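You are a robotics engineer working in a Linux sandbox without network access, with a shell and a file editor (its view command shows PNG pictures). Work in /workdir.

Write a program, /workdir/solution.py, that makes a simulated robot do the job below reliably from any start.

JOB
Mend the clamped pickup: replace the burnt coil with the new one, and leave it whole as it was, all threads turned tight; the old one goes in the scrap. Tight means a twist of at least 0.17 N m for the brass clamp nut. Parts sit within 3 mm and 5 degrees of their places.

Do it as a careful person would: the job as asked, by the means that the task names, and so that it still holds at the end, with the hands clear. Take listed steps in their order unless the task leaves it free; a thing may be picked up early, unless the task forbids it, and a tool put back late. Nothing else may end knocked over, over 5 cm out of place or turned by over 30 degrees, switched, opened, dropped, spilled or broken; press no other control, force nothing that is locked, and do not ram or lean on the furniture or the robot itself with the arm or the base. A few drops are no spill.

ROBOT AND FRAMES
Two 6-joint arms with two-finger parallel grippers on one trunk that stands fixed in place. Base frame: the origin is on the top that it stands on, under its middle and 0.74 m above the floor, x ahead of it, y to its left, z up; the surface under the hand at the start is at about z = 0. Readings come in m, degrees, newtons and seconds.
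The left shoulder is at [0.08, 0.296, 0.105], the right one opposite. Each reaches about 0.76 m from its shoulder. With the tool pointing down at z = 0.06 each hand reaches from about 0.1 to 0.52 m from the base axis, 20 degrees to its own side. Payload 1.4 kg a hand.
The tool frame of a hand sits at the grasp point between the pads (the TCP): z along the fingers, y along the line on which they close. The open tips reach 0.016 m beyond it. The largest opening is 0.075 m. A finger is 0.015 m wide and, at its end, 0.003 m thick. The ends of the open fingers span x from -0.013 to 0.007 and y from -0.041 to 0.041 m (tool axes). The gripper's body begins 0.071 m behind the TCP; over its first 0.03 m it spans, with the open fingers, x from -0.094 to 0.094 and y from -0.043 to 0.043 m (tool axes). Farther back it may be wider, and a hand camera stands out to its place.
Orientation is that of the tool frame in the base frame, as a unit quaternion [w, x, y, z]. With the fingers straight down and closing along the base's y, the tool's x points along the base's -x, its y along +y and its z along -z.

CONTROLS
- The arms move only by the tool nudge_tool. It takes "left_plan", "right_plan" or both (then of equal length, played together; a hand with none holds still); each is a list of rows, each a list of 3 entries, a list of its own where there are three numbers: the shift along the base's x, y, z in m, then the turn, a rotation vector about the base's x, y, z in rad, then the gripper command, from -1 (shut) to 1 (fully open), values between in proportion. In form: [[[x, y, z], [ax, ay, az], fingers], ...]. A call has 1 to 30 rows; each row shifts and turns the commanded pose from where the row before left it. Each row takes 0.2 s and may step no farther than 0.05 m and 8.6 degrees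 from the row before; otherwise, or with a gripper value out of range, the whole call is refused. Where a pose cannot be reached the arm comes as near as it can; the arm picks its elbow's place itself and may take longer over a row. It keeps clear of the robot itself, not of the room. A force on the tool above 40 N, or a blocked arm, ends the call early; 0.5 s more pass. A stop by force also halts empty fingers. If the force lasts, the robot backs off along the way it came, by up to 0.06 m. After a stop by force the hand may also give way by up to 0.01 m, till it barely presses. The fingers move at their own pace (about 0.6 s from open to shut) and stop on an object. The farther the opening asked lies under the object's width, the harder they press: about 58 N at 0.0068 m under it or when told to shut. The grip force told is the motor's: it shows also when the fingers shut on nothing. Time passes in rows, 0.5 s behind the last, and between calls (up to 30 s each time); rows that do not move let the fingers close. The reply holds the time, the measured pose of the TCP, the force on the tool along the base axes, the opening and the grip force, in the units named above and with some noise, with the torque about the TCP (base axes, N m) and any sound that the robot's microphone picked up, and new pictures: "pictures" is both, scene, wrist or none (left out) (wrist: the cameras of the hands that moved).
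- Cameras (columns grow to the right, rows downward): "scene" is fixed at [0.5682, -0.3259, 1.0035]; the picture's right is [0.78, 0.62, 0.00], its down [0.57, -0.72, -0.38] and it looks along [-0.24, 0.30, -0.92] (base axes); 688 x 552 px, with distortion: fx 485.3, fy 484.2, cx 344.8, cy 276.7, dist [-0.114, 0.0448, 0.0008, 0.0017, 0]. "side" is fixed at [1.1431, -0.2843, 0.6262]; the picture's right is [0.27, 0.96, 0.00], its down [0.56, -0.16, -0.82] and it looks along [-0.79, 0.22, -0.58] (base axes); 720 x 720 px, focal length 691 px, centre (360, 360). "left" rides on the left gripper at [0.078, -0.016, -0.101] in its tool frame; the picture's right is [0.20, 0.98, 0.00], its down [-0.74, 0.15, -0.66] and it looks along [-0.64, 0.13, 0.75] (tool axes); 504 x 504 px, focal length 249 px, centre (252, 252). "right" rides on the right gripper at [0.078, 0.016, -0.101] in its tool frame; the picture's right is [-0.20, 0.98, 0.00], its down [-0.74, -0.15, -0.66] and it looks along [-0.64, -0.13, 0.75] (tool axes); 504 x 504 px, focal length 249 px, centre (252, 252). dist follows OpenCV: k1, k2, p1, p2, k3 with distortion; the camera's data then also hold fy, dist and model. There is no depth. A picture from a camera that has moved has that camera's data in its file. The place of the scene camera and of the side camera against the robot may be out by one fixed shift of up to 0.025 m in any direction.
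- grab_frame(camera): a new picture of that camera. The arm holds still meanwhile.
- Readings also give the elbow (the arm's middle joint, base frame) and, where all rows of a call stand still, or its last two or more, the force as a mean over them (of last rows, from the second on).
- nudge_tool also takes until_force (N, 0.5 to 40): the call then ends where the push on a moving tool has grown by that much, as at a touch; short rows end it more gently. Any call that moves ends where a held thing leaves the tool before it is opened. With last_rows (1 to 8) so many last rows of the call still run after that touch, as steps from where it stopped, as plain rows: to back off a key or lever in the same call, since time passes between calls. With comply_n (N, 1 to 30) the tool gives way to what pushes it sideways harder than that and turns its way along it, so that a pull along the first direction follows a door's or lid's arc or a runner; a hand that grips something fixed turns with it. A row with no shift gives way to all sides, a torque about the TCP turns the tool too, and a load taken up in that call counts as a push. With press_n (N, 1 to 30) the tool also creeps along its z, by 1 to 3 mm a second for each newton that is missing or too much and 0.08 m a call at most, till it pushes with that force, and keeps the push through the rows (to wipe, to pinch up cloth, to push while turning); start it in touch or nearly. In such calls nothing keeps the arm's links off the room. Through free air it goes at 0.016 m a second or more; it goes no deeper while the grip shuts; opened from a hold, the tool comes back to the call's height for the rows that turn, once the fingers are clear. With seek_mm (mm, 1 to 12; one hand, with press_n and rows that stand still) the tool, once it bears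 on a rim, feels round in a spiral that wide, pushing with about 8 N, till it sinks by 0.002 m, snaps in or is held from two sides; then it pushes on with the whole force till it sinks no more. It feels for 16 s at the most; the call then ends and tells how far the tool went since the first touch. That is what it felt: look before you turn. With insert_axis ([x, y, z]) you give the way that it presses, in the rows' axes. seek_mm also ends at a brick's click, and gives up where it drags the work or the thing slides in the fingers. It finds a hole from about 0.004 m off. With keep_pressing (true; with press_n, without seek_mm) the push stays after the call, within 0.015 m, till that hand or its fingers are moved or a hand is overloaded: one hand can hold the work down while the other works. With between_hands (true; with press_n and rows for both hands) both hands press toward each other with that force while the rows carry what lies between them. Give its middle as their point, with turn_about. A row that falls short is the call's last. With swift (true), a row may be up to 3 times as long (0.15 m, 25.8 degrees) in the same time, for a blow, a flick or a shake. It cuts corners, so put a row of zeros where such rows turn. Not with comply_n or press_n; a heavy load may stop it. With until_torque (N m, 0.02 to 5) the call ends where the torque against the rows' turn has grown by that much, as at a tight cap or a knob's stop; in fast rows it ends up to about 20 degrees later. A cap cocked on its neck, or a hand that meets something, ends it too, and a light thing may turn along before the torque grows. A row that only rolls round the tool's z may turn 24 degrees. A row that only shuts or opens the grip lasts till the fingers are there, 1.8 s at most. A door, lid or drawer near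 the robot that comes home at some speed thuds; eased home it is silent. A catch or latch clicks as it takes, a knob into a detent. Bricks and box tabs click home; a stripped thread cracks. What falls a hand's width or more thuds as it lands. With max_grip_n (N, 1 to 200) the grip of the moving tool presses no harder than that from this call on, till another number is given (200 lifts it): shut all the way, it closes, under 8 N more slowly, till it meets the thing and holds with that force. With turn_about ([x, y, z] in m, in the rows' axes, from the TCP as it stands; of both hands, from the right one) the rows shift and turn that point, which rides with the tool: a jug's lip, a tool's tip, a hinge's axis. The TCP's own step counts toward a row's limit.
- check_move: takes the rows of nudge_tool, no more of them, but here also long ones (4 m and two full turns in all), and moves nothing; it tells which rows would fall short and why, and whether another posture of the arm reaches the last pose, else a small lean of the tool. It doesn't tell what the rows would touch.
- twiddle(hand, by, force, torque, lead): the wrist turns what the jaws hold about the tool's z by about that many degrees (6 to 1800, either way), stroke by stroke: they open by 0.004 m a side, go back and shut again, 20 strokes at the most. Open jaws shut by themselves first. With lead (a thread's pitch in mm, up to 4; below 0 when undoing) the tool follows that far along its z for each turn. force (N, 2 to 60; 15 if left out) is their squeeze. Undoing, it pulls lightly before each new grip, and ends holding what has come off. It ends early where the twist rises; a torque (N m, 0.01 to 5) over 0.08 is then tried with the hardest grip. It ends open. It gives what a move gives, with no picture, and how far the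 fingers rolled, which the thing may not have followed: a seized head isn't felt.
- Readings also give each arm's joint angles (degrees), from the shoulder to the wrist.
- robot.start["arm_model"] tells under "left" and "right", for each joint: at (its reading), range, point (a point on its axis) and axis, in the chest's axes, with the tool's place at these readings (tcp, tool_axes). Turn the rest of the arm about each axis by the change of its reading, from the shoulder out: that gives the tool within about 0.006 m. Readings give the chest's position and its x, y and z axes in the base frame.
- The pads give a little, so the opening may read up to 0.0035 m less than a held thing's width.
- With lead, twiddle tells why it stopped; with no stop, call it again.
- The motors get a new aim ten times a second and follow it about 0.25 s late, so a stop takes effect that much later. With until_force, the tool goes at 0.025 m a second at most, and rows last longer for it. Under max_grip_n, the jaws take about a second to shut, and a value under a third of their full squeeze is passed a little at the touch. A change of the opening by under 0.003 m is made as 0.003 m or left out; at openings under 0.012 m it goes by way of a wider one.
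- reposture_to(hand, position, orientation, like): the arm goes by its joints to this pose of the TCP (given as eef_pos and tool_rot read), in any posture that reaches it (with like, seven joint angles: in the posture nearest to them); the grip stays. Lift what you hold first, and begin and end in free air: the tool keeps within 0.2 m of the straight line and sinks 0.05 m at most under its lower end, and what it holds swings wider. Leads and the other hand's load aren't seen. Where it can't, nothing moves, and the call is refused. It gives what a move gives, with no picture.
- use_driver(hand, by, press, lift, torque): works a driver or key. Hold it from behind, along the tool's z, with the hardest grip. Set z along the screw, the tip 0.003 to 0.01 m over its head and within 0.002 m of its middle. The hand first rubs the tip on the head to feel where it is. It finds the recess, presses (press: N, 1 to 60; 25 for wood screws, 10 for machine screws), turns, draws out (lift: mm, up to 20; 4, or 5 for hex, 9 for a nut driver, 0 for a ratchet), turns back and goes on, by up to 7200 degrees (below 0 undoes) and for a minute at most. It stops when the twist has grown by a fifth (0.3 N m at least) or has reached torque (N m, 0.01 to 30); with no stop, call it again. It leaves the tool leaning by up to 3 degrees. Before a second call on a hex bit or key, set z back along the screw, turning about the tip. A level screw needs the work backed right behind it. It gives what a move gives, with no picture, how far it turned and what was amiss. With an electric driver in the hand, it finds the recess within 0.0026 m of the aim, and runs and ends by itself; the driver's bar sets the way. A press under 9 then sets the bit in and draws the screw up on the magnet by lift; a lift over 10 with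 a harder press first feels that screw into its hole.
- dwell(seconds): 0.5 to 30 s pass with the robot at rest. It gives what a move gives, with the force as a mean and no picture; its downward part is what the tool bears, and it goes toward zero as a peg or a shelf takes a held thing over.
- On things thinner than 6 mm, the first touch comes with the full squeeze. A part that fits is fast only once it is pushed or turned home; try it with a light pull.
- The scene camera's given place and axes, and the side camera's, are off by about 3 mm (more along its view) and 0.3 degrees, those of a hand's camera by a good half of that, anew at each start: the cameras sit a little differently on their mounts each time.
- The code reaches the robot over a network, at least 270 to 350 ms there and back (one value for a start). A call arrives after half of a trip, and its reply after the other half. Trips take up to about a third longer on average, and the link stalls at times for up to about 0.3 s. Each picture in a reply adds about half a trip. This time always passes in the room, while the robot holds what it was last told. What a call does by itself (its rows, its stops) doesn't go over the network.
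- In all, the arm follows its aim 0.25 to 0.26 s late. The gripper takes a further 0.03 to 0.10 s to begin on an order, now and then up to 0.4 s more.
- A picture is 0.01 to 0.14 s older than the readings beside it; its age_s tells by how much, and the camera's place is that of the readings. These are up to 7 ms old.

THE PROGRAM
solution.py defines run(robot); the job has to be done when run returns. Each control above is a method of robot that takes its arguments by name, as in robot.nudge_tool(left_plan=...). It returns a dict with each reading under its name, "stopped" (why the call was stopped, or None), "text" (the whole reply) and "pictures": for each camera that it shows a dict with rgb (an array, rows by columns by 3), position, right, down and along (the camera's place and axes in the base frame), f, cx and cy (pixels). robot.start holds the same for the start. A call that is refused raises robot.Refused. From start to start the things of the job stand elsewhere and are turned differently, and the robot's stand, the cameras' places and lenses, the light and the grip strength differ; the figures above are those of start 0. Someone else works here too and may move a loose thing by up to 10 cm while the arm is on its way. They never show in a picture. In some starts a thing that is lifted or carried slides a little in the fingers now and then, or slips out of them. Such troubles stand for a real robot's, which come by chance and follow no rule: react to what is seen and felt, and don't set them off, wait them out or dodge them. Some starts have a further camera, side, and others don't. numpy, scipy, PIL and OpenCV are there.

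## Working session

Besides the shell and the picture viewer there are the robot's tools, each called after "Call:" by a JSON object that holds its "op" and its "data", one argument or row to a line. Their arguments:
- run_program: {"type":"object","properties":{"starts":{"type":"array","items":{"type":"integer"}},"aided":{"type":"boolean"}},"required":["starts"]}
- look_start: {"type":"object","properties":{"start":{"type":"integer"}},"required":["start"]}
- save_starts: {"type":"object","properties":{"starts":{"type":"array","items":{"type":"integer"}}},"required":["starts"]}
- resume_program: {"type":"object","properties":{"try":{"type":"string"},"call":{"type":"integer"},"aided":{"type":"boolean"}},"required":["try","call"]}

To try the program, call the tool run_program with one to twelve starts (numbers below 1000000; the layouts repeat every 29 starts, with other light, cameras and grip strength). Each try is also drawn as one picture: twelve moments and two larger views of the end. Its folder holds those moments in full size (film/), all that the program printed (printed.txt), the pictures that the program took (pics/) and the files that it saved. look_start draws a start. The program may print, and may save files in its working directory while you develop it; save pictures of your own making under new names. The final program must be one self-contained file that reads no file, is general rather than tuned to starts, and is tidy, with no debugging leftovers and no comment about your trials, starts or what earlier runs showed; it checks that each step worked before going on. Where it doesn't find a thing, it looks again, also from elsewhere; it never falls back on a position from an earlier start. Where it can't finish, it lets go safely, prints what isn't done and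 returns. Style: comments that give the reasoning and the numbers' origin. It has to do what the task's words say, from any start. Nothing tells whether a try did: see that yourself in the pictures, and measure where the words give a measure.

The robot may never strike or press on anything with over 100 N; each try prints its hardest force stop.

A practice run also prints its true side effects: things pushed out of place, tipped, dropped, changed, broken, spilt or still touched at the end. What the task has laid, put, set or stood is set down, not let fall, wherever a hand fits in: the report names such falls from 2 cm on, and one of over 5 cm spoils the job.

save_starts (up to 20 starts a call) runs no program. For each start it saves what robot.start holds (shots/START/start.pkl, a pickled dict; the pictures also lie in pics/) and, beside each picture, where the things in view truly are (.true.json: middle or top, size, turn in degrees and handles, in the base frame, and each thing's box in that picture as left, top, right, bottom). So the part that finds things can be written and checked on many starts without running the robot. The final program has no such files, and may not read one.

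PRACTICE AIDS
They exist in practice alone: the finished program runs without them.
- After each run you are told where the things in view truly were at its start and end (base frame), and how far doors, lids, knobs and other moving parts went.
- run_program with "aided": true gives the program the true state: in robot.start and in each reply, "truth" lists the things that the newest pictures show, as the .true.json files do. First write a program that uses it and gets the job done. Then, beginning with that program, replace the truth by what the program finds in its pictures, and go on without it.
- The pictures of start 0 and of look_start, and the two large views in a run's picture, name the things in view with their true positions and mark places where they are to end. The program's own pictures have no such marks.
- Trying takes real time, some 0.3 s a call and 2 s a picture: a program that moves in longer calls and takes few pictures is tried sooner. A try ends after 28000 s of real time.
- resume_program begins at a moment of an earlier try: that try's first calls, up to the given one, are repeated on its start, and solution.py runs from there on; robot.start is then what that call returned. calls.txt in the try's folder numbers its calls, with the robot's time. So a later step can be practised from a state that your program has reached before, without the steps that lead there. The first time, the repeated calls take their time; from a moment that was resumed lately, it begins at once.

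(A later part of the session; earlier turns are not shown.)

```bash
cd /workdir; cat src/e_arm.py
```

```text
# ---------------------------------------------------------------- an arm

FULL_OPENING, FULL_GRIP = 0.075, 200
TIP = 0.016  # how far the fingertips reach beyond the TCP
ROW_TURN = np.radians(8.3)  # just under the limit for a row
DOWN = frame(axes=np.diag([-1.0, 1.0, -1.0]))

# Corners of a shut finger's outline in the tool frame: inner edge (0, 1), tip (2), outer edge (3),
# and where that ends on the finger nearer to the camera (4) and on the farther one (5).
FINGER = np.array([[-48.6, 3.0, -27.7], [-12.5, 0.8, 12.3], [4.0, 4.1, 16.8],
                   [4.1, 8.8, -10.1], [6.4, 24.1, -51.9], [0.6, 27.9, -44.1]]) / 1000
BODY_ROW = 345  # the gripper's body fills a hand picture from this row down


def hand_points(opening):
    """Points in the tool frame that outline the fingers and the gripper's body."""
    half = opening / 2
    finger = np.r_[np.linspace([-0.013, half + 0.003, TIP], [-0.072, half + 0.02, -0.055], 10),
                   np.linspace([0.007, half + 0.004, TIP], [0.005, half + 0.009, -0.01], 4),
                   np.linspace([0.005, half + 0.009, -0.01], [0.008, half + 0.028, -0.05], 6)]
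    body = grid(np.linspace(-0.094, 0.094, 11), [-0.043, 0, 0.043], [-0.071, -0.1]).reshape(-1, 3)
    return np.r_[finger, finger * [1, -1, 1], body]


class Mishap(Exception):
    """A step did not work out; it may be tried again."""


class Arm:
    """One arm with its gripper and camera.

    The joints read a few degrees off. `offsets` holds the estimate of that, and all poses
    that go in and out of this class are corrected by it.
    """

    def __init__(self, robot, side):
        self.robot, self.side, self.reply = robot, side, robot.start
        model = robot.start["arm_model"][side]
        chest = frame(robot.start["chest position"], np.transpose(robot.start["chest axes"]))
        self.moving = np.ptp(model["range"], axis=1) > 0
        axes = np.array(model["axis"])[self.moving] @ chest[:3, :3].T
        self.axes = axes / norm(axes, axis=1, keepdims=True)
        self.pivots = moved(chest, model["point"])[self.moving]
        self.rest = np.array(model["at"])[self.moving]
        self.rest_pose = chest @ frame(model["tcp"], rotation(rotation_vector(np.transpose(model["tool_axes"]))))
        self.limits = np.array(model["range"])[self.moving].T
        self.limits[0, 2] = 20  # the elbow is straight at 14 degrees, and must not snap through
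        self.offsets = np.zeros(6)
        self.calibrated = False
        self.mount = inv(self.read_pose) @ camera_pose(robot.start["pictures"][side])
        self.mount_checks = []
        self.aim = self.read_pose
        self.opening = self.reading("gripper_width")
        self.home = self.angles
        self.held = self.grasp = None  # the thing in the fingers and its pose in the tool frame

    def reading(self, name):
        return self.reply[f"{self.side}_{name}"]

    @property
    def angles(self):
        return np.array(self.reading("joint angles"))[self.moving]

    @property
    def read_pose(self):
        return frame(self.reading("eef_pos"), Rotation.from_quat(np.roll(self.reading("tool_rot"), -1)).as_matrix())

    @property
    def pose(self):
        return self.corrected(self.read_pose, self.angles, self.offsets)

    def corrected(self, read_pose, angles, offsets):
        (plain, true), _ = self.forward(np.array([angles, angles + offsets]))
        return true @ inv(plain) @ read_pose

    def forward(self, angles):
        """Tool poses and their Jacobians for rows of joint angles."""
        poses = np.tile(np.eye(4), (len(angles), 1, 1))
        link, axes, pivots = poses.copy(), [], []
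        for axis, pivot, turn in zip(self.axes, self.pivots, np.radians(angles - self.rest).T):
            axes.append(poses[:, :3, :3] @ axis)
            pivots.append(poses[:, :3, :3] @ pivot + poses[:, :3, 3])
            link[:, :3, :3] = rotation(turn[:, None] * axis)
            link[:, :3, 3] = pivot - link[:, :3, :3] @ pivot
            poses = poses @ link
        poses = poses @ self.rest_pose
        columns = [np.c_[np.cross(axis, poses[:, :3, 3] - pivot), axis] for axis, pivot in zip(axes, pivots)]
        return poses, np.stack(columns, axis=2)

    def solve(self, goals, margin=4.0):
        """Joint angles for tool poses, and whether each is reached `margin` degrees inside the limits."""
        goals = np.asarray(goals)
        # Start facing the goal, with the wrist's last two joints in the middle of their ranges.
        angles = np.tile(np.r_[self.rest[:4], 90, 0], (len(goals), 1))
        away, at_rest = goals[:, :2, 3] - self.pivots[0, :2], self.rest_pose[:2, 3] - self.pivots[0, :2]
        angles[:, 0] += np.degrees(np.arctan2(away[:, 1], away[:, 0]) - np.arctan2(at_rest[1], at_rest[0])) * self.axes[0, 2]
        weights = np.repeat([1, 0.15], 3)  # a radian counts as much as the hand is long
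        for _ in range(30):
            poses, slopes = self.forward(angles + self.offsets)
            turn = Rotation.from_matrix(goals[:, :3, :3] @ poses[:, :3, :3].transpose(0, 2, 1)).as_rotvec()
            error, slopes = np.c_[goals[:, :3, 3] - poses[:, :3, 3], turn] * weights, slopes * weights[:, None]
            if abs(error).max() < 2e-5:
                break
            across = slopes.transpose(0, 2, 1)
            change = np.degrees(np.linalg.solve(across @ slopes + 1e-4 * np.eye(6), across @ error[..., None])[..., 0])
            change /= np.maximum(1, abs(change).max(axis=1, keepdims=True) / 15)
            angles = np.clip(angles + change, self.limits[0] + margin, self.limits[1] - margin)
        return angles, norm(error, axis=1) < 0.001

    def rows_to(self, goals, start, stride, swing=ROW_TURN):
        """Rows that lead the command from `start` through the goals, and the pose they end at."""
        angles, _ = self.solve(goals, 0)
        plain, true = self.forward(angles)[0], self.forward(angles + self.offsets)[0]
        rows = []
        for pose in plain @ inv(true) @ np.asarray(goals):
            shift, turn = pose[:3, 3] - start[:3, 3], rotation_vector(pose @ inv(start))
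            count = int(max(norm(shift) / stride, norm(turn) / swing)) + 1
            rows += [self.row(shift / count, turn / count)] * count
            start = pose
        return rows, start

    def row(self, shift=(0, 0, 0), turn=(0, 0, 0)):
        fingers = np.clip(2 * self.opening / FULL_OPENING - 1, -1, 1)
        return [[float(value) for value in shift], [float(value) for value in turn], float(fingers)]

    def play(self, rows, **options):
        """Run rows; returns whether they were cut short."""
        for first in range(0, len(rows), 30):
            self.reply = self.robot.nudge_tool(**{f"{self.side}_plan": rows[first:first + 30]}, **options)
            if self.reply["stopped"]:
                self.aim = self.read_pose
                break
        if self.held and self.reading("gripper_width") < 0.3 * self.held.width:
            lost, self.held = self.held, None
            lost.pose = None
            raise Mishap(f"the {lost.name} slipped out of the fingers")
        return bool(self.reply["stopped"])

    def move(self, *goals, stride=0.03, bound=False, **options):
        """Move through the goals; returns whether the move was cut short.

        A free hand steps from where it is, which takes out the joints' lag. One that is `bound`
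        by something fixed steps from its last command, so that the push does not build up.
        """
        rows, self.aim = self.rows_to(goals, self.aim if bound else self.read_pose, stride)
        return self.play(rows + [self.row()], **options)

    def settle(self, goal, within=0.0007):
        """Friction holds the joints off their aim, so step again by what is missing."""
        for _ in range(4):
            if self.move(goal, stride=0.015):
                raise Mishap(f"the {self.side} hand met something")
            missing = goal[:3, 3] - self.pose[:3, 3]
            if self.reading("contact_force")[2] > 10 and missing[2] < 0:  # it stands on something: ease off
                self.move(lifted(self.pose, 0.004))
                break
            if norm(missing) < within:
                break

    def route(self, goal, height):
        """Up to `height`, across on the joints' own arc, which keeps the roll in range, and down."""
        start = self.pose
        (end,), (reached,) = self.solve([goal], 0)
        if not reached:
            raise Mishap(f"the {self.side} arm cannot reach where it has to go")
        count = 2 + int(abs(end - self.angles).max() / 7)
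        poses = self.forward(np.linspace(self.angles, end, count) + self.offsets)[0]
        poses[:, 2, 3] = np.linspace(max(start[2, 3], height), max(goal[2, 3], height), count)
        return [*poses[int(start[2, 3] > height):], goal]

    def is_clear(self, *goals):
        """The robot's own check of poses, which knows of its mast, its base and the other arm."""
        angles, _ = self.solve(goals[:1], 0)
        halfway = self.forward((angles + self.angles) / 2 + self.offsets)[0][0]  # keeps the roll's direction
        rows, _ = self.rows_to([lifted(halfway, 0.02), *goals], self.read_pose, np.inf, np.inf)
        verdict = self.robot.check_move(**{f"{self.side}_plan": rows}).get(f"{self.side} hand would fall short", "")
        return set(re.findall(r"\d+", verdict.split("(")[0])) <= {"1"}

    def travel(self, goal, height):
        if self.move(*self.route(goal, height), stride=0.035):
            raise Mishap(f"the {self.side} hand was stopped on its way")

    def open(self, opening):
        self.opening, self.held = min(opening, FULL_OPENING), None
        self.play([self.row()] * 2)

    def shut(self, force):
        self.opening = 0.0
        self.play([self.row()] * 3, max_grip_n=force)
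        return self.reading("gripper_width")

    def finger_outlines(self):
        """Both fingers' corners, the one on the camera's side first."""
        corners = FINGER + [0, self.reading("gripper_width") / 2, 0]
        near = np.sign(self.mount[1, 3])
        return corners[[0, 1, 2, 3, 4]] * [1, near, 1], corners[[0, 1, 2, 3, 5]] * [1, -near, 1]

    def look(self):
        picture = self.robot.grab_frame(camera=self.side)["pictures"][self.side]
        if len(self.mount_checks) < 5 and self.reading("gripper_width") > FULL_OPENING - 0.001:
            self.check_mount(View(picture, self.mount))
        pose = self.pose
        view = View(picture, pose @ self.mount)
        view.clear[BODY_ROW:] = 0
        for corners in self.finger_outlines():
            roots = [corners[4] + [0.005, 0, -0.025], corners[4] * [0, 1, 0] + [-0.07, 0, -0.07], [-0.07, corners[0, 1], -0.05]]
            view.blank(moved(pose, np.r_[corners, roots]))
        return view

    def check_mount(self, view):
        """The camera sits a millimetre or two off its given place; the open fingers show where."""
        wires = [Wire(part) for corners in self.finger_outlines() for part in (corners[:2], corners[2:])]
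        seen, match = fit(view, wires, np.eye(4), np.eye(4), spread(2, 2, 0.1, 0.1), reaches=(8, 6, 4, 3, 2, 1.5))
        if match > 0.75:
            self.mount_checks.append(self.mount[:3, 3] - seen[:3, 3])
            self.mount = frame(np.median(self.mount_checks, axis=0), self.mount[:3, :3])

    def calibrate(self, sightings):
        """Find the joint offsets with which all sightings show one level thing standing on the bench.

        A sighting is the read pose, the joint angles and the thing's pose in the tool frame.
        Backlash leaves about 1.2 mm and 0.5 degrees unexplained; offsets are about 2 degrees.
        """
        def misfit(values):
            errors = [untwist(inv(self.corrected(read_pose, angles, values[:6])) @ level(*values[6:8], 0, values[8]) @ inv(seen))
                      / spread(1.2, 1.2, 0.5, 0.5) for read_pose, angles, seen in sightings]
            return np.concatenate(errors + [values[:6] / 2])

        first = sightings[0][0] @ sightings[0][2]
        values = least_squares(misfit, np.r_[self.offsets, first[:2, 3], yaw_of(first)], loss="soft_l1", f_scale=2).x
        self.offsets = values[:6]
        return level(*values[6:8], 0, values[8])
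```

```bash
cd /workdir; sed -n 1,340p src/f_job.py
```

```text
# ---------------------------------------------------------------- the job

TRAVEL = 0.105  # TCP height at which a held part clears the studs by 2 cm
GRIP = 40  # N for carrying and for running the nuts
PLAY = 0.022  # how much wider than a part the fingers open
PAD = np.array([-0.002, 0, TIP])  # middle of the pads' ends in the tool frame
SURE, LIKELY = 0.6, 0.35  # shares of matching edges; glare can wash out half of them
NUT_GRIP = 0.0035  # height of the fingertips on a nut's side, clear of the bar
TIGHT = 0.34
MIDDLE = np.array([0.28, 0.0])  # where both arms reach well


def turned(pose, yaw):
    return pose @ level(yaw=yaw)


def levelled(pose):
    return level(*pose[:3, 3], yaw_of(pose))


def grip_pose(height, yaw=0.0, pitch=0.0, lean=0.0):
    """The tool's pose in a thing's frame, with the fingertips `height` over its underside."""
    axes = Rotation.from_euler("ZXY", [yaw, lean, pitch], degrees=True).as_matrix()
    return frame(UP * height, axes) @ DOWN @ frame(-PAD)


class Job:
    def __init__(self, robot):
        self.robot = robot
        self.arms = [Arm(robot, "left"), Arm(robot, "right")]
        self.arm = None  # the one that works at the jig
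        self.jig, self.tray = Thing("jig", JIG, not_bench), Thing("scrap tray", TRAY, red_plastic)
        self.burnt = Thing("burnt coil", COIL, scorched, (0, 0, 0.025), 0.012)
        self.coil = Thing("new coil", COIL, orange, (0, 0, 0.025), 0.012)
        self.cover = Thing("cover", COVER, cream, (0, 0, 0.025), 0.013)
        self.bar = Thing("clamp bar", BAR, blue_paint, (0, 0, 0.043), 0.023)
        self.nuts = [Thing("clamp nut", NUT, brass, (x, 0, 0.053), 0.013) for x in (-STUD_X, STUD_X)]
        self.parts = [self.burnt, self.coil, self.cover, self.bar, *self.nuts]
        self.fitted = {part: part.seat for part in self.parts if part is not self.coil}  # poses on the jig
        self.scene_shift = np.zeros(3)
        self.bench_views = []

    # ------------------------------------------------------------ finding things

    def fixed_view(self, camera):
        picture = self.robot.grab_frame(camera=camera)["pictures"][camera]
        return View(picture, frame(self.scene_shift * (camera == "scene")) @ camera_pose(picture))

    def jig_shape(self, without=None):
        shape = list(JIG)
        if self.cover not in self.fitted:
            shape += MAGNETS + PINS
        for part, pose in self.fitted.items():
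            if part is not without:
                shape += placed(part.shape, pose)
        return shape

    def spot(self, view, thing, low=(0, -0.6), high=(0.95, 0.6)):
        """The best place for a thing in a wide view and its merit, which is about 1.8 for a clear sight."""
        found = []
        for pose, merit in patches(view, thing, low, high, 5):
            if merit > 0.3 and not self.taken(pose, thing):
                shape = self.jig_shape() if thing is self.jig else thing.shape
                pose, match = locate(view, shape, pose, spread(6, 1, 0.5, 4))
                if thing is self.jig:  # glare may leave nothing of it but the outline
                    match = (match + fit(view, JIG[:1], pose, pose, spread(2, 1, 0.5, 2), reaches=(2, 1.5))[1]) / 2
                found.append((pose, merit + match))
        return max(found, key=lambda pair: pair[1], default=(None, 0))

    def taken(self, pose, thing):
        return any(other is not thing and other.pose is not None and other not in self.fitted
                   and norm(other.pose[:2, 3] - pose[:2, 3]) < 0.4 * other.width for other in self.parts)

    def outlooks(self):
        """Views of the bench: the fixed cameras', then more with each arm swung to the middle."""
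        cameras = [camera for camera in ("scene", "side") if camera in self.robot.start["pictures"]]
        for camera in cameras:
            yield self.fixed_view(camera)
        for arm in self.arms:
            self.make_way(arm)
            inward = -45 * np.sign(arm.pivots[0, 1])
            for roll in (0, 70, -70):
                goal = level(*arm.pivots[0, :2], 0.16, inward) @ level(0.28, yaw=roll) @ DOWN
                if arm.is_clear(goal):
                    arm.travel(goal, TRAVEL)
                    yield arm.look()
                    if roll == 0:
                        yield from map(self.fixed_view, cameras)

    def find(self, thing):
        """Search the bench. A poorer sight counts only after every outlook has been tried."""
        best = (None, 0)
        for view in self.outlooks():
            best = max(best, self.spot(view, thing), key=lambda pair: pair[1])
            if best[1] > 1.5:
                break
        if best[1] < 1.15:
            raise Mishap(f"the {thing.name} is nowhere to be seen")
        thing.pose = levelled(best[0])

    def see(self, arm, view, thing, near):
        """Place a thing in a hand picture; `near` says that it was seen from close by before."""
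        shape = self.jig_shape() if thing is self.jig else thing.shape
        others = placed(arm.held.shape, arm.held.pose) if arm.held else []
        if thing is not self.jig and self.jig.pose is not None:
            others += placed(self.jig_shape(), self.jig.pose)
        # One picture tells depth and tilt poorly, so a calibrated arm is trusted for them.
        last = levelled(thing.pose) if tilt_of(thing.pose) < 7 else thing.pose
        height, tilt = (2, 0.6) if arm.calibrated else (3, 3)
        if arm.calibrated and thing is self.jig:
            last[2, 3], height, tilt = 0, 0.6, 0.25
        pose, match = locate(view, shape, last, spread(2.5, height, tilt, 1.5), others)
        enough = near and match > LIKELY and norm(pose[:3, 3] - last[:3, 3]) < 0.006
        if match < 0.75 and not (enough and match > SURE):
            guesses = [guess for guess, merit in patches(view, thing, last[:2, 3] - 0.2, last[:2, 3] + 0.2, 2)
                       if merit > 0.4 and not self.taken(guess, thing)]
            doubt = spread(12, 5, 8, 0.1 if thing.round else 5)
            if thing is self.jig:
                doubt = spread(12, height if arm.calibrated else 6, tilt, 5)
            if thing is self.tray:
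                doubt = spread(15, 12, 3, 5)
            for guess in [last] + guesses:
                guess = turned(guess, 180 * (abs(wrapped(yaw_of(guess) - yaw_of(last))) > 90))
                other, better = locate(view, shape, guess, doubt, others)
                if better > match + 0.1:
                    pose, match, enough = other, better, False
                if match > 0.75:
                    break
        self.note("see", thing, view, pose, match)
        if match < SURE and not enough:
            return False
        thing.pose = pose
        if thing is self.jig:
            for part, place in self.fitted.items():
                part.pose = pose @ place
        return True

    def see_jig(self, view):
        if not self.see(self.arm, view, self.jig, near=True):
            self.jig.pose = None
            raise Mishap("the jig is not where it was")

    def see_held(self, arm, view):
        """The pads fix a held thing sideways; along them it may have slid or tipped."""
        thing = arm.held
        guess = arm.pose @ arm.grasp
        doubt = np.r_[0.003, 0.001, 0.003, np.radians([1.5, 3 if thing.round else 5, 1.5])]
        pose, match = locate(view, thing.shape, guess, doubt)
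        if match < SURE:
            other, better = locate(view, thing.shape, guess, doubt * [3, 1, 2, 1, 3, 1])
            if better > match + 0.1:
                pose, match = other, better
        self.note("held", thing, view, pose, match)
        thing.pose = pose if match > LIKELY else guess
        arm.grasp = inv(arm.pose) @ thing.pose

    def see_fitted(self, view, part):
        """Measure how a part sits on the jig; returns its pose in the jig's frame, or None if it is not there."""
        self.see_jig(view)
        others = placed(self.jig_shape(without=part)[len(JIG):], self.jig.pose)
        doubt = spread(0.4, 2.5, 0.4, 0.1) if part.round else spread(1.5, 2.5, 1.5, 1.5)
        pose, match = locate(view, part.shape, part.pose, doubt, others)
        self.note("fitted", part, view, pose, match)
        if match < LIKELY:
            return None
        place = inv(self.jig.pose) @ pose
        # A nut is free only along its stud; the other parts lie flat and have some play sideways.
        self.fitted[part] = (level(*part.seat[:2, 3], place[2, 3]) if part.round
                             else level(*place[:2, 3], part.seat[2, 3], yaw_of(place)))
        return place

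    def note(self, *args):
        pass

    # ------------------------------------------------------------ choosing poses and places

    def headroom(self, points, without=None):
        """Height of points over the jig, the tray or the part beneath them, taken a little too wide."""
        top = np.zeros(points.shape[:-1])
        for thing in (self.jig, self.tray, *self.parts):
            if thing.pose is None or thing is without or thing in self.fitted or any(a.held is thing for a in self.arms):
                continue
            x, y, _ = np.moveaxis(abs(moved(inv(thing.pose), points)), -1, 0)
            outside = np.maximum(x - thing.length / 2, y - thing.width / 2)
            height = np.where(outside < 0.004, thing.height, 0)
            if thing is self.jig and without not in self.fitted:
                height = np.where((outside < 0.004) & (y < 0.02), STUD_TOP, height)
            top = np.maximum(top, height + (height > 0) * thing.pose[2, 3])
        return points[..., 2] - top

    def choose(self, arm, goals, costs, rise=None, check=True):
        """Index of the cheapest tool pose that the arm can come down on, or None."""
        goals = np.array(goals)
        angles, reached = arm.solve(goals)
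        above = goals.copy()
        above[:, 2, 3] = np.maximum(TRAVEL, goals[:, 2, 3]) if rise is None else goals[:, 2, 3] + rise
        reached &= arm.solve(above)[1]
        costs = np.asarray(costs) + (angles[:, 5] / 120) ** 4
        for index in [index for index in np.argsort(costs) if reached[index]][:12]:
            if not check or arm.is_clear(above[index], goals[index]):
                return index
        return None

    def best_grip(self, arm, thing, slanted=False, check=True):
        """The tool's pose in the thing's frame for taking it, or None; far things need a slanted hand."""
        yaws = range(0, 360, 30) if thing.round else (0, 180)
        slants = [(pitch, lean) for pitch in (steps(40, 10) if slanted else [0]) for lean in (steps(12, 6) if slanted else [0])]
        gap = 0.003 if thing in self.fitted else 0.002
        options = [(yaw, pitch, lean) for yaw in yaws for pitch, lean in slants]
        grips = [grip_pose(gap + 0.01 * np.sin(np.radians(abs(pitch))) + 0.025 * np.sin(np.radians(abs(lean))), yaw, pitch, lean)
                 for yaw, pitch, lean in options]
        goals = [thing.pose @ grip for grip in grips]
        points = hand_points(thing.width + PLAY)
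        room = [self.headroom(moved(goal, points[points[:, 2] < 0.01]), thing).min() for goal in goals]
        costs = [abs(pitch) / 20 + abs(lean) / 4 + 500 * max(0, 0.006 - spare) for (_, pitch, lean), spare in zip(options, room)]
        if thing.grip is not None:  # the grip it came off with puts it back the same way round
            costs = costs + np.array([norm(rotation_vector(inv(thing.grip) @ grip)) for grip in grips]) / 3
        index = self.choose(arm, goals, costs, check=check)
        return None if index is None else grips[index]

    def free_places(self, thing, near, yaw):
        """Level poses on bare mat or bare board with room for the fingers, nearest first."""
        cell = 0.005
        points = grid(np.arange(0, 0.65, cell), np.arange(-0.6, 0.6, cell), 0)[:, :, 0]
        fresh = self.fixed_view("scene")
        views = self.bench_views + [fresh]
        votes = [np.nansum([view.share(colour, points + UP * height) for view in views], axis=0)
                 for colour, height in ((mat, 0), (board, BOARD_TOP))]
        surfaces = [(votes[0] > 0) & (votes[1] == 0), (votes[1] > 0) & (votes[0] == 0)]
        # What is neither and wider than any thing of the job may be tall: the leaflet, an arm's base.
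        wide = cv2.getStructuringElement(cv2.MORPH_ELLIPSE, (23, 23))
        tall = cv2.morphologyEx(np.uint8(votes[0] + votes[1] == 0), cv2.MORPH_OPEN, wide)
        away = cv2.distanceTransform(1 - tall, cv2.DIST_L2, 5) * cell > 0.1
        used = np.zeros(points.shape[:2], bool)
        for colour in (orange, red_plastic):
            used |= cv2.erode(np.uint8(fresh.share(colour, points + UP * 0.015) == 1), np.ones((3, 3))) > 0
        for other in (self.jig, self.tray, *self.parts):
            if other is not thing and other.pose is not None:
                margin = 0.02 if other is self.jig else 0.008
                local = abs(moved(inv(other.pose), points))
                used |= (local[..., 0] < other.length / 2 + margin) & (local[..., 1] < other.width / 2 + margin)
        places = []
        for surface, height in zip(surfaces, (0, BOARD_TOP)):
            solid = cv2.morphologyEx(np.uint8(surface), cv2.MORPH_CLOSE, np.ones((2, 2)))
            room = cv2.distanceTransform(solid * ~used, cv2.DIST_L2, 5) * cell
            for turn in steps(0 if thing.round else 90, 15):
                heading = level(yaw=yaw + turn)[:2, 0]
                fits = away & (room > thing.width / 2 + 0.022)
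                for share in (-1, -0.5, 0.5, 1):
                    offset = np.rint(share * heading * (thing.length - thing.width) / 2 / cell).astype(int)
                    fits &= np.roll(room, offset, axis=(0, 1)) > thing.width / 2 + 0.015
                for x, y, _ in points[::2, ::2][fits[::2, ::2]]:
                    places.append((np.hypot(x - near[0], y - near[1]) + abs(turn) / 2000, x, y, height, yaw + turn))
        self.note("map", surfaces, away, used)
        return [level(*place[1:]) for place in sorted(places)]

    # ------------------------------------------------------------ taking and setting down

    def make_way(self, arm):
        """Send the other arm back to where it stood at the start, which is known to be clear."""
        other = self.arms[arm is self.arms[0]]
        if other.held:
            self.park(other)
        self.send_home(other)

    def send_home(self, arm):
        if abs(arm.angles - arm.home).max() > 5:
            arm.travel(arm.forward(arm.home[None] + arm.offsets)[0][0], TRAVEL + 0.02)

    def take(self, arm, thing, slanted=False):
        self.make_way(arm)
        arm.opening = thing.width + PLAY
        on_jig, near = thing in self.fitted, False
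        for _ in range(5):
            grip = self.best_grip(arm, thing, slanted, check=not near)
            if grip is None:
                raise Mishap(f"the {arm.side} hand cannot get at the {thing.name}")
            thing.grip, goal = grip, thing.pose @ grip
            near = near and norm(rotation_vector(inv(arm.pose) @ goal)) < 0.6
            if near:
                arm.settle(lifted(goal, thing.height + 0.006), 0.002)
            else:
                arm.travel(lifted(goal, 0.05), TRAVEL)
            view, before = arm.look(), thing.pose
            if on_jig:
                self.see_jig(view)
            elif not self.see(arm, view, thing, near):
                thing.pose = None
                raise Mishap(f"the {thing.name} is not where it was")
            change = untwist(inv(before) @ thing.pose)
            if near and norm(change[:3]) < 0.006:
                break
            near = norm(change[:3]) < 0.035 and abs(change[5]) < 0.3
        else:
            raise Mishap(f"the {thing.name} does not hold still in the pictures")
        arm.settle(thing.pose @ grip, 0.0012)
        width = arm.shut(GRIP)
        if abs(width + 0.001 - thing.width) > 0.004:
            raise Mishap(f"the fingers missed the {thing.name}")
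        arm.held, arm.grasp = thing, inv(grip)
        self.lift(arm)

    def lift(self, arm):
        """Draw the held thing straight up, slowly for as long as it is on the pins or studs."""
        thing, start = arm.held, arm.pose
        axis = self.jig.pose[:3, 2] if thing in self.fitted else UP
        self.fitted.pop(thing, None)
        if arm.move(frame(axis * (thing.entry + 0.004)) @ start, stride=0.005, bound=True):
            raise Mishap(f"the {thing.name} does not come off")
        self.see_held(arm, arm.look())

    def touch_down(self, arm, goal):
        """Lower the tool onto `goal`, or till it bears. Friction can feign a touch, so an early one is passed."""
        for _ in range(3):
            arm.move(lifted(goal, -0.003), stride=0.004, until_force=5)
            if arm.pose[2, 3] - goal[2, 3] < 0.004:
                break

    def let_go(self, arm, rise=0.04):
        thing = arm.held
        thing.pose = arm.pose @ arm.grasp
        arm.open(thing.width + PLAY)
        arm.move(lifted(arm.pose @ level(z=-rise / 2), rise / 2), stride=0.015)

    def park(self, arm, taker=None):
        """Set the held thing down near the jig, or where the `taker` reaches it with an upright hand."""
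        thing = arm.held
        places = self.free_places(thing, MIDDLE if taker else thing.pose[:2, 3], yaw_of(thing.pose))[:1500]
        if thing.round:
            places = [turned(place, yaw) for place in places[:300] for yaw in (0, -60, 60)]
        costs = np.arange(len(places)) / 200
        if taker and places:
            fits = [taker.solve([place @ grip_pose(0.002, yaw) for place in places], 12)[1] for yaw in (0, 180)]
            costs += 100 * ~(fits[0] | fits[1])
        index = self.choose(arm, [place @ inv(arm.grasp) for place in places], costs) if places else None
        if index is None:
            raise Mishap(f"there is no room for the {thing.name}")
        arm.travel(lifted(places[index], 0.025) @ inv(arm.grasp), TRAVEL)
        self.see_held(arm, arm.look())
        self.touch_down(arm, places[index] @ inv(arm.grasp))
```

```bash
cd /workdir; sed -n 341,680p src/f_job.py
```

```text
        self.let_go(arm)
        if not self.see(arm, arm.look(), thing, near=True):
            thing.pose = None

    def fetch(self, arm, thing):
        """Get a loose thing into an upright hand, by way of the middle if it lies out of that hand's reach."""
        for _ in range(3):
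            if thing.pose is None:
                self.find(thing)
            if self.best_grip(arm, thing, check=False) is not None:
                return self.take(arm, thing)
            by_distance = sorted(self.arms, key=lambda one: norm(one.pivots[0, :2] - thing.pose[:2, 3]))
            helpers = [one for slanted in (False, True) for one in by_distance
                       if self.best_grip(one, thing, slanted, check=False) is not None]
            if not helpers:
                break
            self.take(helpers[0], thing, slanted=True)
            self.park(helpers[0], taker=arm)
        thing.pose = None
        raise Mishap(f"the {thing.name} is out of reach")

    # ------------------------------------------------------------ the jig

    def survey(self):
        """Find the jig, and learn the nearer arm's errors from pictures of it in the poses it will work in."""
        self.find(self.jig)
        from_afar = self.jig.pose
        arm = self.arm = min(self.arms, key=lambda one: norm(one.pivots[0, :2] - from_afar[:2, 3]))
        self.make_way(arm)
        arm.calibrated = False
        for near in (False, True):
            goals = [self.jig.pose @ grip_pose(0.11, yaw) for yaw in range(0, 360, 30)]
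            index = self.choose(arm, goals, np.zeros(len(goals)))
            if index is None:
                raise Mishap("the jig is out of reach")
            arm.travel(goals[index], TRAVEL)
            view = arm.look()
            if not self.see(arm, view, self.jig, near):
                raise Mishap("the jig is not where it seemed to be")
            sightings = [(arm.read_pose, arm.angles, inv(arm.pose) @ self.jig.pose)]
            self.jig.pose = arm.calibrate(sightings)
        pictures = [(view, sightings[0])]
        for nut in self.nuts:
            low, high = self.roll_range(nut)
            for yaw in (low, (low + high) / 2, high):
                arm.travel(self.over_nut(nut, yaw, 0.022), 0.09)
                view = arm.look()
                if self.see(arm, view, self.jig, near=False):
                    sightings.append((arm.read_pose, arm.angles, inv(arm.pose) @ self.jig.pose))
                    pictures.append((view, sightings[-1]))
                    self.jig.pose = arm.calibrate(sightings)
        if len(sightings) < 4:
            raise Mishap("the jig shows too poorly")
        arm.calibrated = True
        for view, (read_pose, angles, _) in pictures:
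            view.pose = arm.corrected(read_pose, angles, arm.offsets) @ arm.mount
        self.bench_views = [view for view, _ in pictures]
        for part, place in self.fitted.items():
            part.pose = self.jig.pose @ place
        shift = self.jig.pose[:3, 3] - from_afar[:3, 3]
        if norm(shift) < 0.035:
            self.scene_shift += shift

    def over_nut(self, nut, yaw, rise):
        """The tool's pose for holding a nut that is `rise` over its seat, with the tips 3.5 mm up its side."""
        return frame(moved(self.jig.pose, nut.seat[:3, 3])) @ grip_pose(rise + NUT_GRIP, yaw)

    def roll_range(self, nut):
        """The widest run of tool headings over a nut that the arm's joints, base and mast allow."""
        arm = self.arm
        away = moved(self.jig.pose, nut.seat[:3, 3]) - arm.pivots[0]
        yaws = np.degrees(np.arctan2(away[1], away[0])) + steps(110, 10)
        good = arm.solve([self.over_nut(nut, yaw, 0) for yaw in yaws], 10)[1]
        if good.any() and not arm.is_clear(*(self.over_nut(nut, yaw, 0) for yaw in yaws[good])):
            blocked = [reached and not arm.is_clear(self.over_nut(nut, yaw, 0)) for yaw, reached in zip(yaws, good)]
            good &= np.convolve(blocked, np.ones(3), "same") == 0  # stay a step off where it is blocked
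        runs = [run for run in np.split(np.arange(len(yaws)), np.flatnonzero(np.diff(good)) + 1) if good[run[0]]]
        run = max(runs, key=len, default=[])
        if len(run) < 4:
            raise Mishap("there is no room to turn a nut")
        return yaws[run[0]], yaws[run[-1]]

    def rise_of(self, nut):
        return self.fitted[nut][2, 3] - nut.seat[2, 3]

    def sweep(self, nut, start, end, lead=0.0, step=8.0, **options):
        """Roll about the nut's axis, following its thread if `lead` is given; returns whether it was cut short."""
        yaws = np.linspace(start, end, 2 + int(abs(end - start) / step))
        rise = self.rise_of(nut)
        return self.arm.move(*(self.over_nut(nut, yaw, rise + lead * (yaw - start) / 360) for yaw in yaws[1:]), **options)

    def straddle(self, nut, end):
        """Bring the open fingers down beside a nut at one end of the roll range, which is returned."""
        arm = self.arm
        self.make_way(arm)
        arm.opening = nut.width + PLAY
        for _ in range(4):
            before, yaws = self.jig.pose, self.roll_range(nut)
            arm.travel(self.over_nut(nut, yaws[end], 0.025), 0.09)
            self.see_fitted(arm.look(), nut)
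            if abs(moved(self.jig.pose, nut.seat[:3, 3]) - moved(before, nut.seat[:3, 3])).max() < 0.008:
                arm.settle(self.over_nut(nut, yaws[end], self.rise_of(nut)), 0.002)
                return yaws
        raise Mishap("the jig does not hold still in the pictures")

    def grip_nut(self, nut, yaw, force):
        self.arm.settle(self.over_nut(nut, yaw, self.rise_of(nut)), 0.001)
        if abs(self.arm.shut(force) - 0.023) > 0.003:  # 22.3 mm over its flats, 24 mm over its corners
            raise Mishap("the fingers missed the nut")

    def unscrew(self, nut):
        """Turn a nut left till it is free, and hold it.

        The pictures give its rise to within a millimetre, so the last stretch is counted in turns.
        """
        low, high = self.straddle(nut, 0)
        to_go = 1.7 * 360
        for stroke in range(50):
            self.see_fitted(self.arm.look(), nut)
            self.grip_nut(nut, low, GRIP if self.rise_of(nut) > PITCH else FULL_GRIP)
            if to_go <= 0:
                self.arm.held, self.arm.grasp = nut, inv(grip_pose(NUT_GRIP))
                return
            to_go -= (high - low) * (self.rise_of(nut) > THREAD_LENGTH - 1.2 * PITCH)
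            if self.sweep(nut, low, high, PITCH * (to_go > 360), bound=True):
                raise Mishap("the nut does not turn")
            self.arm.open(nut.width + PLAY)
            if self.sweep(nut, high, low):
                raise Mishap("the hand was stopped over the nut")
        raise Mishap("the nut does not come off")

    def run_down(self, nut):
        """Turn a nut right till it is about a turn short of the bar; pressed at one end alone, the bar would tip."""
        low, high = self.straddle(nut, 1)
        to_go = self.rise_of(nut) - PITCH
        for _ in range(40):
            self.see_fitted(self.arm.look(), nut)
            # The thread may catch late, and then the picture knows better than the count.
            to_go = max(to_go, self.rise_of(nut) - 1.7 * PITCH)
            self.note("say", "rise", self.rise_of(nut) * 1000, to_go * 1000)
            if to_go < 0.2 * PITCH:
                return
            end = max(low, high - 360 * to_go / PITCH)
            self.grip_nut(nut, high, GRIP)
            if self.sweep(nut, high, end, PITCH, bound=True, until_torque=0.2):
                end = self.heading(low)
                if self.rise_of(nut) < 2 * PITCH:
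                    to_go = 0
            to_go -= PITCH * (high - end) / 360
            self.arm.open(nut.width + PLAY)
            if self.sweep(nut, end, high):
                raise Mishap("the hand was stopped over the nut")
        raise Mishap("the nut does not go down")

    def heading(self, low):
        return low + (yaw_of(self.arm.pose @ DOWN) - low + 45) % 360 - 45

    def draw_up(self, nut):
        """Give a nut up to a third of a turn; returns whether it got tight."""
        low, high = self.straddle(nut, 1)
        low = max(low, high - 112)
        self.note("say", "rise", self.rise_of(nut) * 1000)
        self.grip_nut(nut, high, FULL_GRIP)
        tight = False
        # The robot's stop on torque lets go of the twist, so the rest is wound up step by step and read.
        if self.sweep(nut, high, low, PITCH, 4, bound=True, until_torque=0.15):
            for yaw in np.arange(self.heading(low), low, -3):
                self.sweep(nut, yaw, yaw - 3, bound=True)
                tight = self.arm.reading("wrist_torque")[2] > TIGHT - 0.05 and self.twist() > TIGHT
                if tight:
                    break
        self.arm.open(nut.width + PLAY)
        self.arm.move(lifted(self.arm.pose, 0.025))
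        return tight

    def tighten(self):
        """Draw the nuts up in turn, till one after the other has been found tight."""
        found_tight = 0
        for visit in range(30):
            found_tight = found_tight + 1 if self.draw_up(self.nuts[visit % 2]) else 0
            if found_tight == 3:
                return
        raise Mishap("the nuts do not get tight")

    def twist(self):
        """The torque against a right-hand turn, as the mean of a few noisy readings."""
        torques = []
        for _ in range(3):
            self.arm.play([self.arm.row()])
            torques.append(self.arm.reading("wrist_torque")[2])
        return np.mean(torques)

    def take_off(self, part):
        if part in self.fitted:
            if part.round:
                self.unscrew(part)
                self.lift(self.arm)
            else:
                self.take(self.arm, part)
        if self.arm.held is part:
            self.park(self.arm, taker=self.arms[self.arm is self.arms[0]] if part is self.burnt else None)

    def line_up(self, part, seat, height, within):
        """Hold the part `height` over its seat, judged by pictures that show both it and the jig."""
        arm = self.arm
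        for _ in range(6):
            arm.settle(self.jig.pose @ lifted(seat, height) @ inv(arm.grasp), within / 2)
            error = self.misplacement(part, seat)
            if np.hypot(*error[:2]) + abs(error[5]) * (part.length - part.width) / 2 < within:
                break

    def misplacement(self, part, seat):
        view = self.arm.look()
        self.see_held(self.arm, view)
        self.see_jig(view)
        error = untwist(inv(self.jig.pose @ seat) @ part.pose)
        self.note("error", error)
        return error

    def bring_over(self, part):
        """Carry the held part over its place on the jig, and return that place."""
        arm = self.arm
        yaws = range(0, 360, 15) if part.round else (0, 180)
        seats = [turned(lifted(part.seat, THREAD_LENGTH * part.round), yaw) for yaw in yaws]
        for _ in range(4):
            goals = [self.jig.pose @ lifted(seat, STUD_TOP + 0.012 - seat[2, 3]) @ inv(arm.grasp) for seat in seats]
            if part.round:  # with the jig lying across the picture, all of it shows
                costs = [abs((inv(self.jig.pose) @ goal)[0, 0]) for goal in goals]
            else:
                costs = np.multiply(yaws, part is not self.coil)
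            index = self.choose(arm, goals, costs)
            if index is None:
                raise Mishap(f"the {part.name} cannot be held over the jig")
            arm.travel(goals[index], TRAVEL)
            if norm(self.misplacement(part, seats[index])[:2]) < 0.01:
                return seats[index]
        raise Mishap("the jig does not hold still in the pictures")

    def slip_on(self, part, seat):
        """Lower the held part onto its seat. After a miss, aim a little to each side in turn."""
        arm = self.arm
        entry = part.entry - THREAD_LENGTH * part.round
        for x, y in 0.0008 * np.array([(0, 0), (0, 0), (1, 0), (-1, 0), (0, 1), (0, -1), (2, 0), (-2, 0), (0, 0)]):
            self.line_up(part, seat @ level(x, y), entry + 0.004, 0.0006)
            for _ in range(3):  # friction may feign a touch on the way
                depth = (inv(self.jig.pose @ seat) @ part.pose)[2, 3] + 0.003
                arm.move(frame(-depth * self.jig.pose[:3, 2]) @ arm.pose, stride=0.003, until_force=5)
                height = self.misplacement(part, seat)[2]
                if height < 0.003:
                    return
                if height > entry - 0.003 and arm.reading("contact_force")[2] > 2:
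                    break
            arm.move(lifted(arm.pose, entry + 0.004 - height), stride=0.005)
        raise Mishap(f"the {part.name} does not go on")

    def sits(self, part):
        """Whether a picture shows the part on its seat; a nut may be anywhere on its thread."""
        place = self.see_fitted(self.arm.look(), part)
        if place is None:
            return False
        x, y, z = place[:3, 3] - part.seat[:3, 3]
        askew = 0 if part.round else max(abs(wrapped(yaw_of(place), 180)), tilt_of(place))
        return np.hypot(x, y) < 0.0027 and z < 0.0027 + THREAD_LENGTH * part.round and askew < 4

    def put_on(self, part):
        if self.arm.held is not part:
            self.fetch(self.arm, part)
        seat = self.bring_over(part)
        self.slip_on(part, seat)
        self.let_go(self.arm, 0.02)
        self.fitted[part] = seat
        if not self.sits(part):
            raise Mishap(f"the {part.name} does not sit right")

    # ------------------------------------------------------------ the scrap tray

    def into_tray(self, arm, grasp, check=True):
        """The tool pose that holds the burnt coil lowest in the tray and its cost, or None.

        A far tray is reached only with the hand slanted outward.
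        """
        away = self.tray.pose[:2, 3] - arm.pivots[0, :2]
        bearing = np.degrees(np.arctan2(away[1], away[0])) - yaw_of(self.tray.pose)
        hand = hand_points(self.burnt.width + PLAY)
        goals, costs = [], []
        for slant, roll, x, y in grid(np.arange(0, 71, 10), steps(120, 15), steps(0.04, 0.01), steps(0.02, 0.01)).reshape(-1, 4):
            tool = frame(axes=Rotation.from_euler("ZYZ", [bearing, -slant, roll], degrees=True).as_matrix()) @ DOWN
            tool = frame([x, y, 0] - (tool @ grasp)[:3, 3]) @ tool
            coil, points = moved(tool @ grasp, self.burnt.corners()), moved(tool, hand)
            inside = np.array([self.tray.length, self.tray.width]) / 2 - 0.003
            spare = (inside - abs(coil[:, :2])).min()
            if spare > 0.008:
                beneath = np.where((inside - abs(points[:, :2])).min(axis=1) > 0.008, TRAY_FLOOR, TRAY_RIM + 0.003)
                height = max(TRAY_FLOOR - coil[:, 2].min(), (beneath - points[:, 2]).max())
                goals.append(self.tray.pose @ lifted(tool, height))
                costs.append(height / 0.01 + slant / 40 - spare / 0.02)
        index = self.choose(arm, goals, costs, 0.06, check) if goals else None
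        return None if index is None else (goals[index], costs[index])

    def scrap(self):
        """Lay the burnt coil in the tray, and see that it is there."""
        coil, tray = self.burnt, self.tray
        if tray.pose is None:
            self.find(tray)
        plans = [(self.into_tray(arm, inv(grip_pose(0.002)), check=False), arm) for arm in self.arms]
        plans = [(plan[1], arm) for plan, arm in plans if plan]
        if not plans:
            tray.pose = None
            raise Mishap("the scrap tray is out of reach")
        arm = min(plans, key=lambda pair: pair[0])[1]
        if arm.held is not coil:
            self.fetch(arm, coil)
        for look in range(5):
            before, plan = tray.pose, self.into_tray(arm, arm.grasp)
            if plan is None:
                raise Mishap("the scrap tray is out of reach")
            arm.travel(lifted(plan[0], 0.04 if look else 0.07), TRAVEL)
            view = arm.look()
            self.see_held(arm, view)
            if not self.see(arm, view, tray, near=look > 0):
                tray.pose = None
                raise Mishap("the scrap tray is not where it was")
            if look and norm(tray.pose[:3, 3] - before[:3, 3]) < 0.012:
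                break
        goal = tray.pose @ inv(before) @ plan[0]
        arm.settle(lifted(goal, 0.025), 0.002)
        self.touch_down(arm, goal)
        self.let_go(arm, 0.07)
        view = arm.look()
        self.see(arm, view, tray, near=True)
        floor = moved(tray.pose, grid(steps(0.066, 0.003), steps(0.046, 0.003), 0.012).reshape(-1, 3))
        area = np.nansum(view.share(scorched, floor)) * 0.003 ** 2
        self.note("say", "area", area / (coil.length * coil.width))
        if area < 0.3 * coil.length * coil.width:
            coil.pose = None
            raise Mishap("the burnt coil is not in the scrap tray")
```

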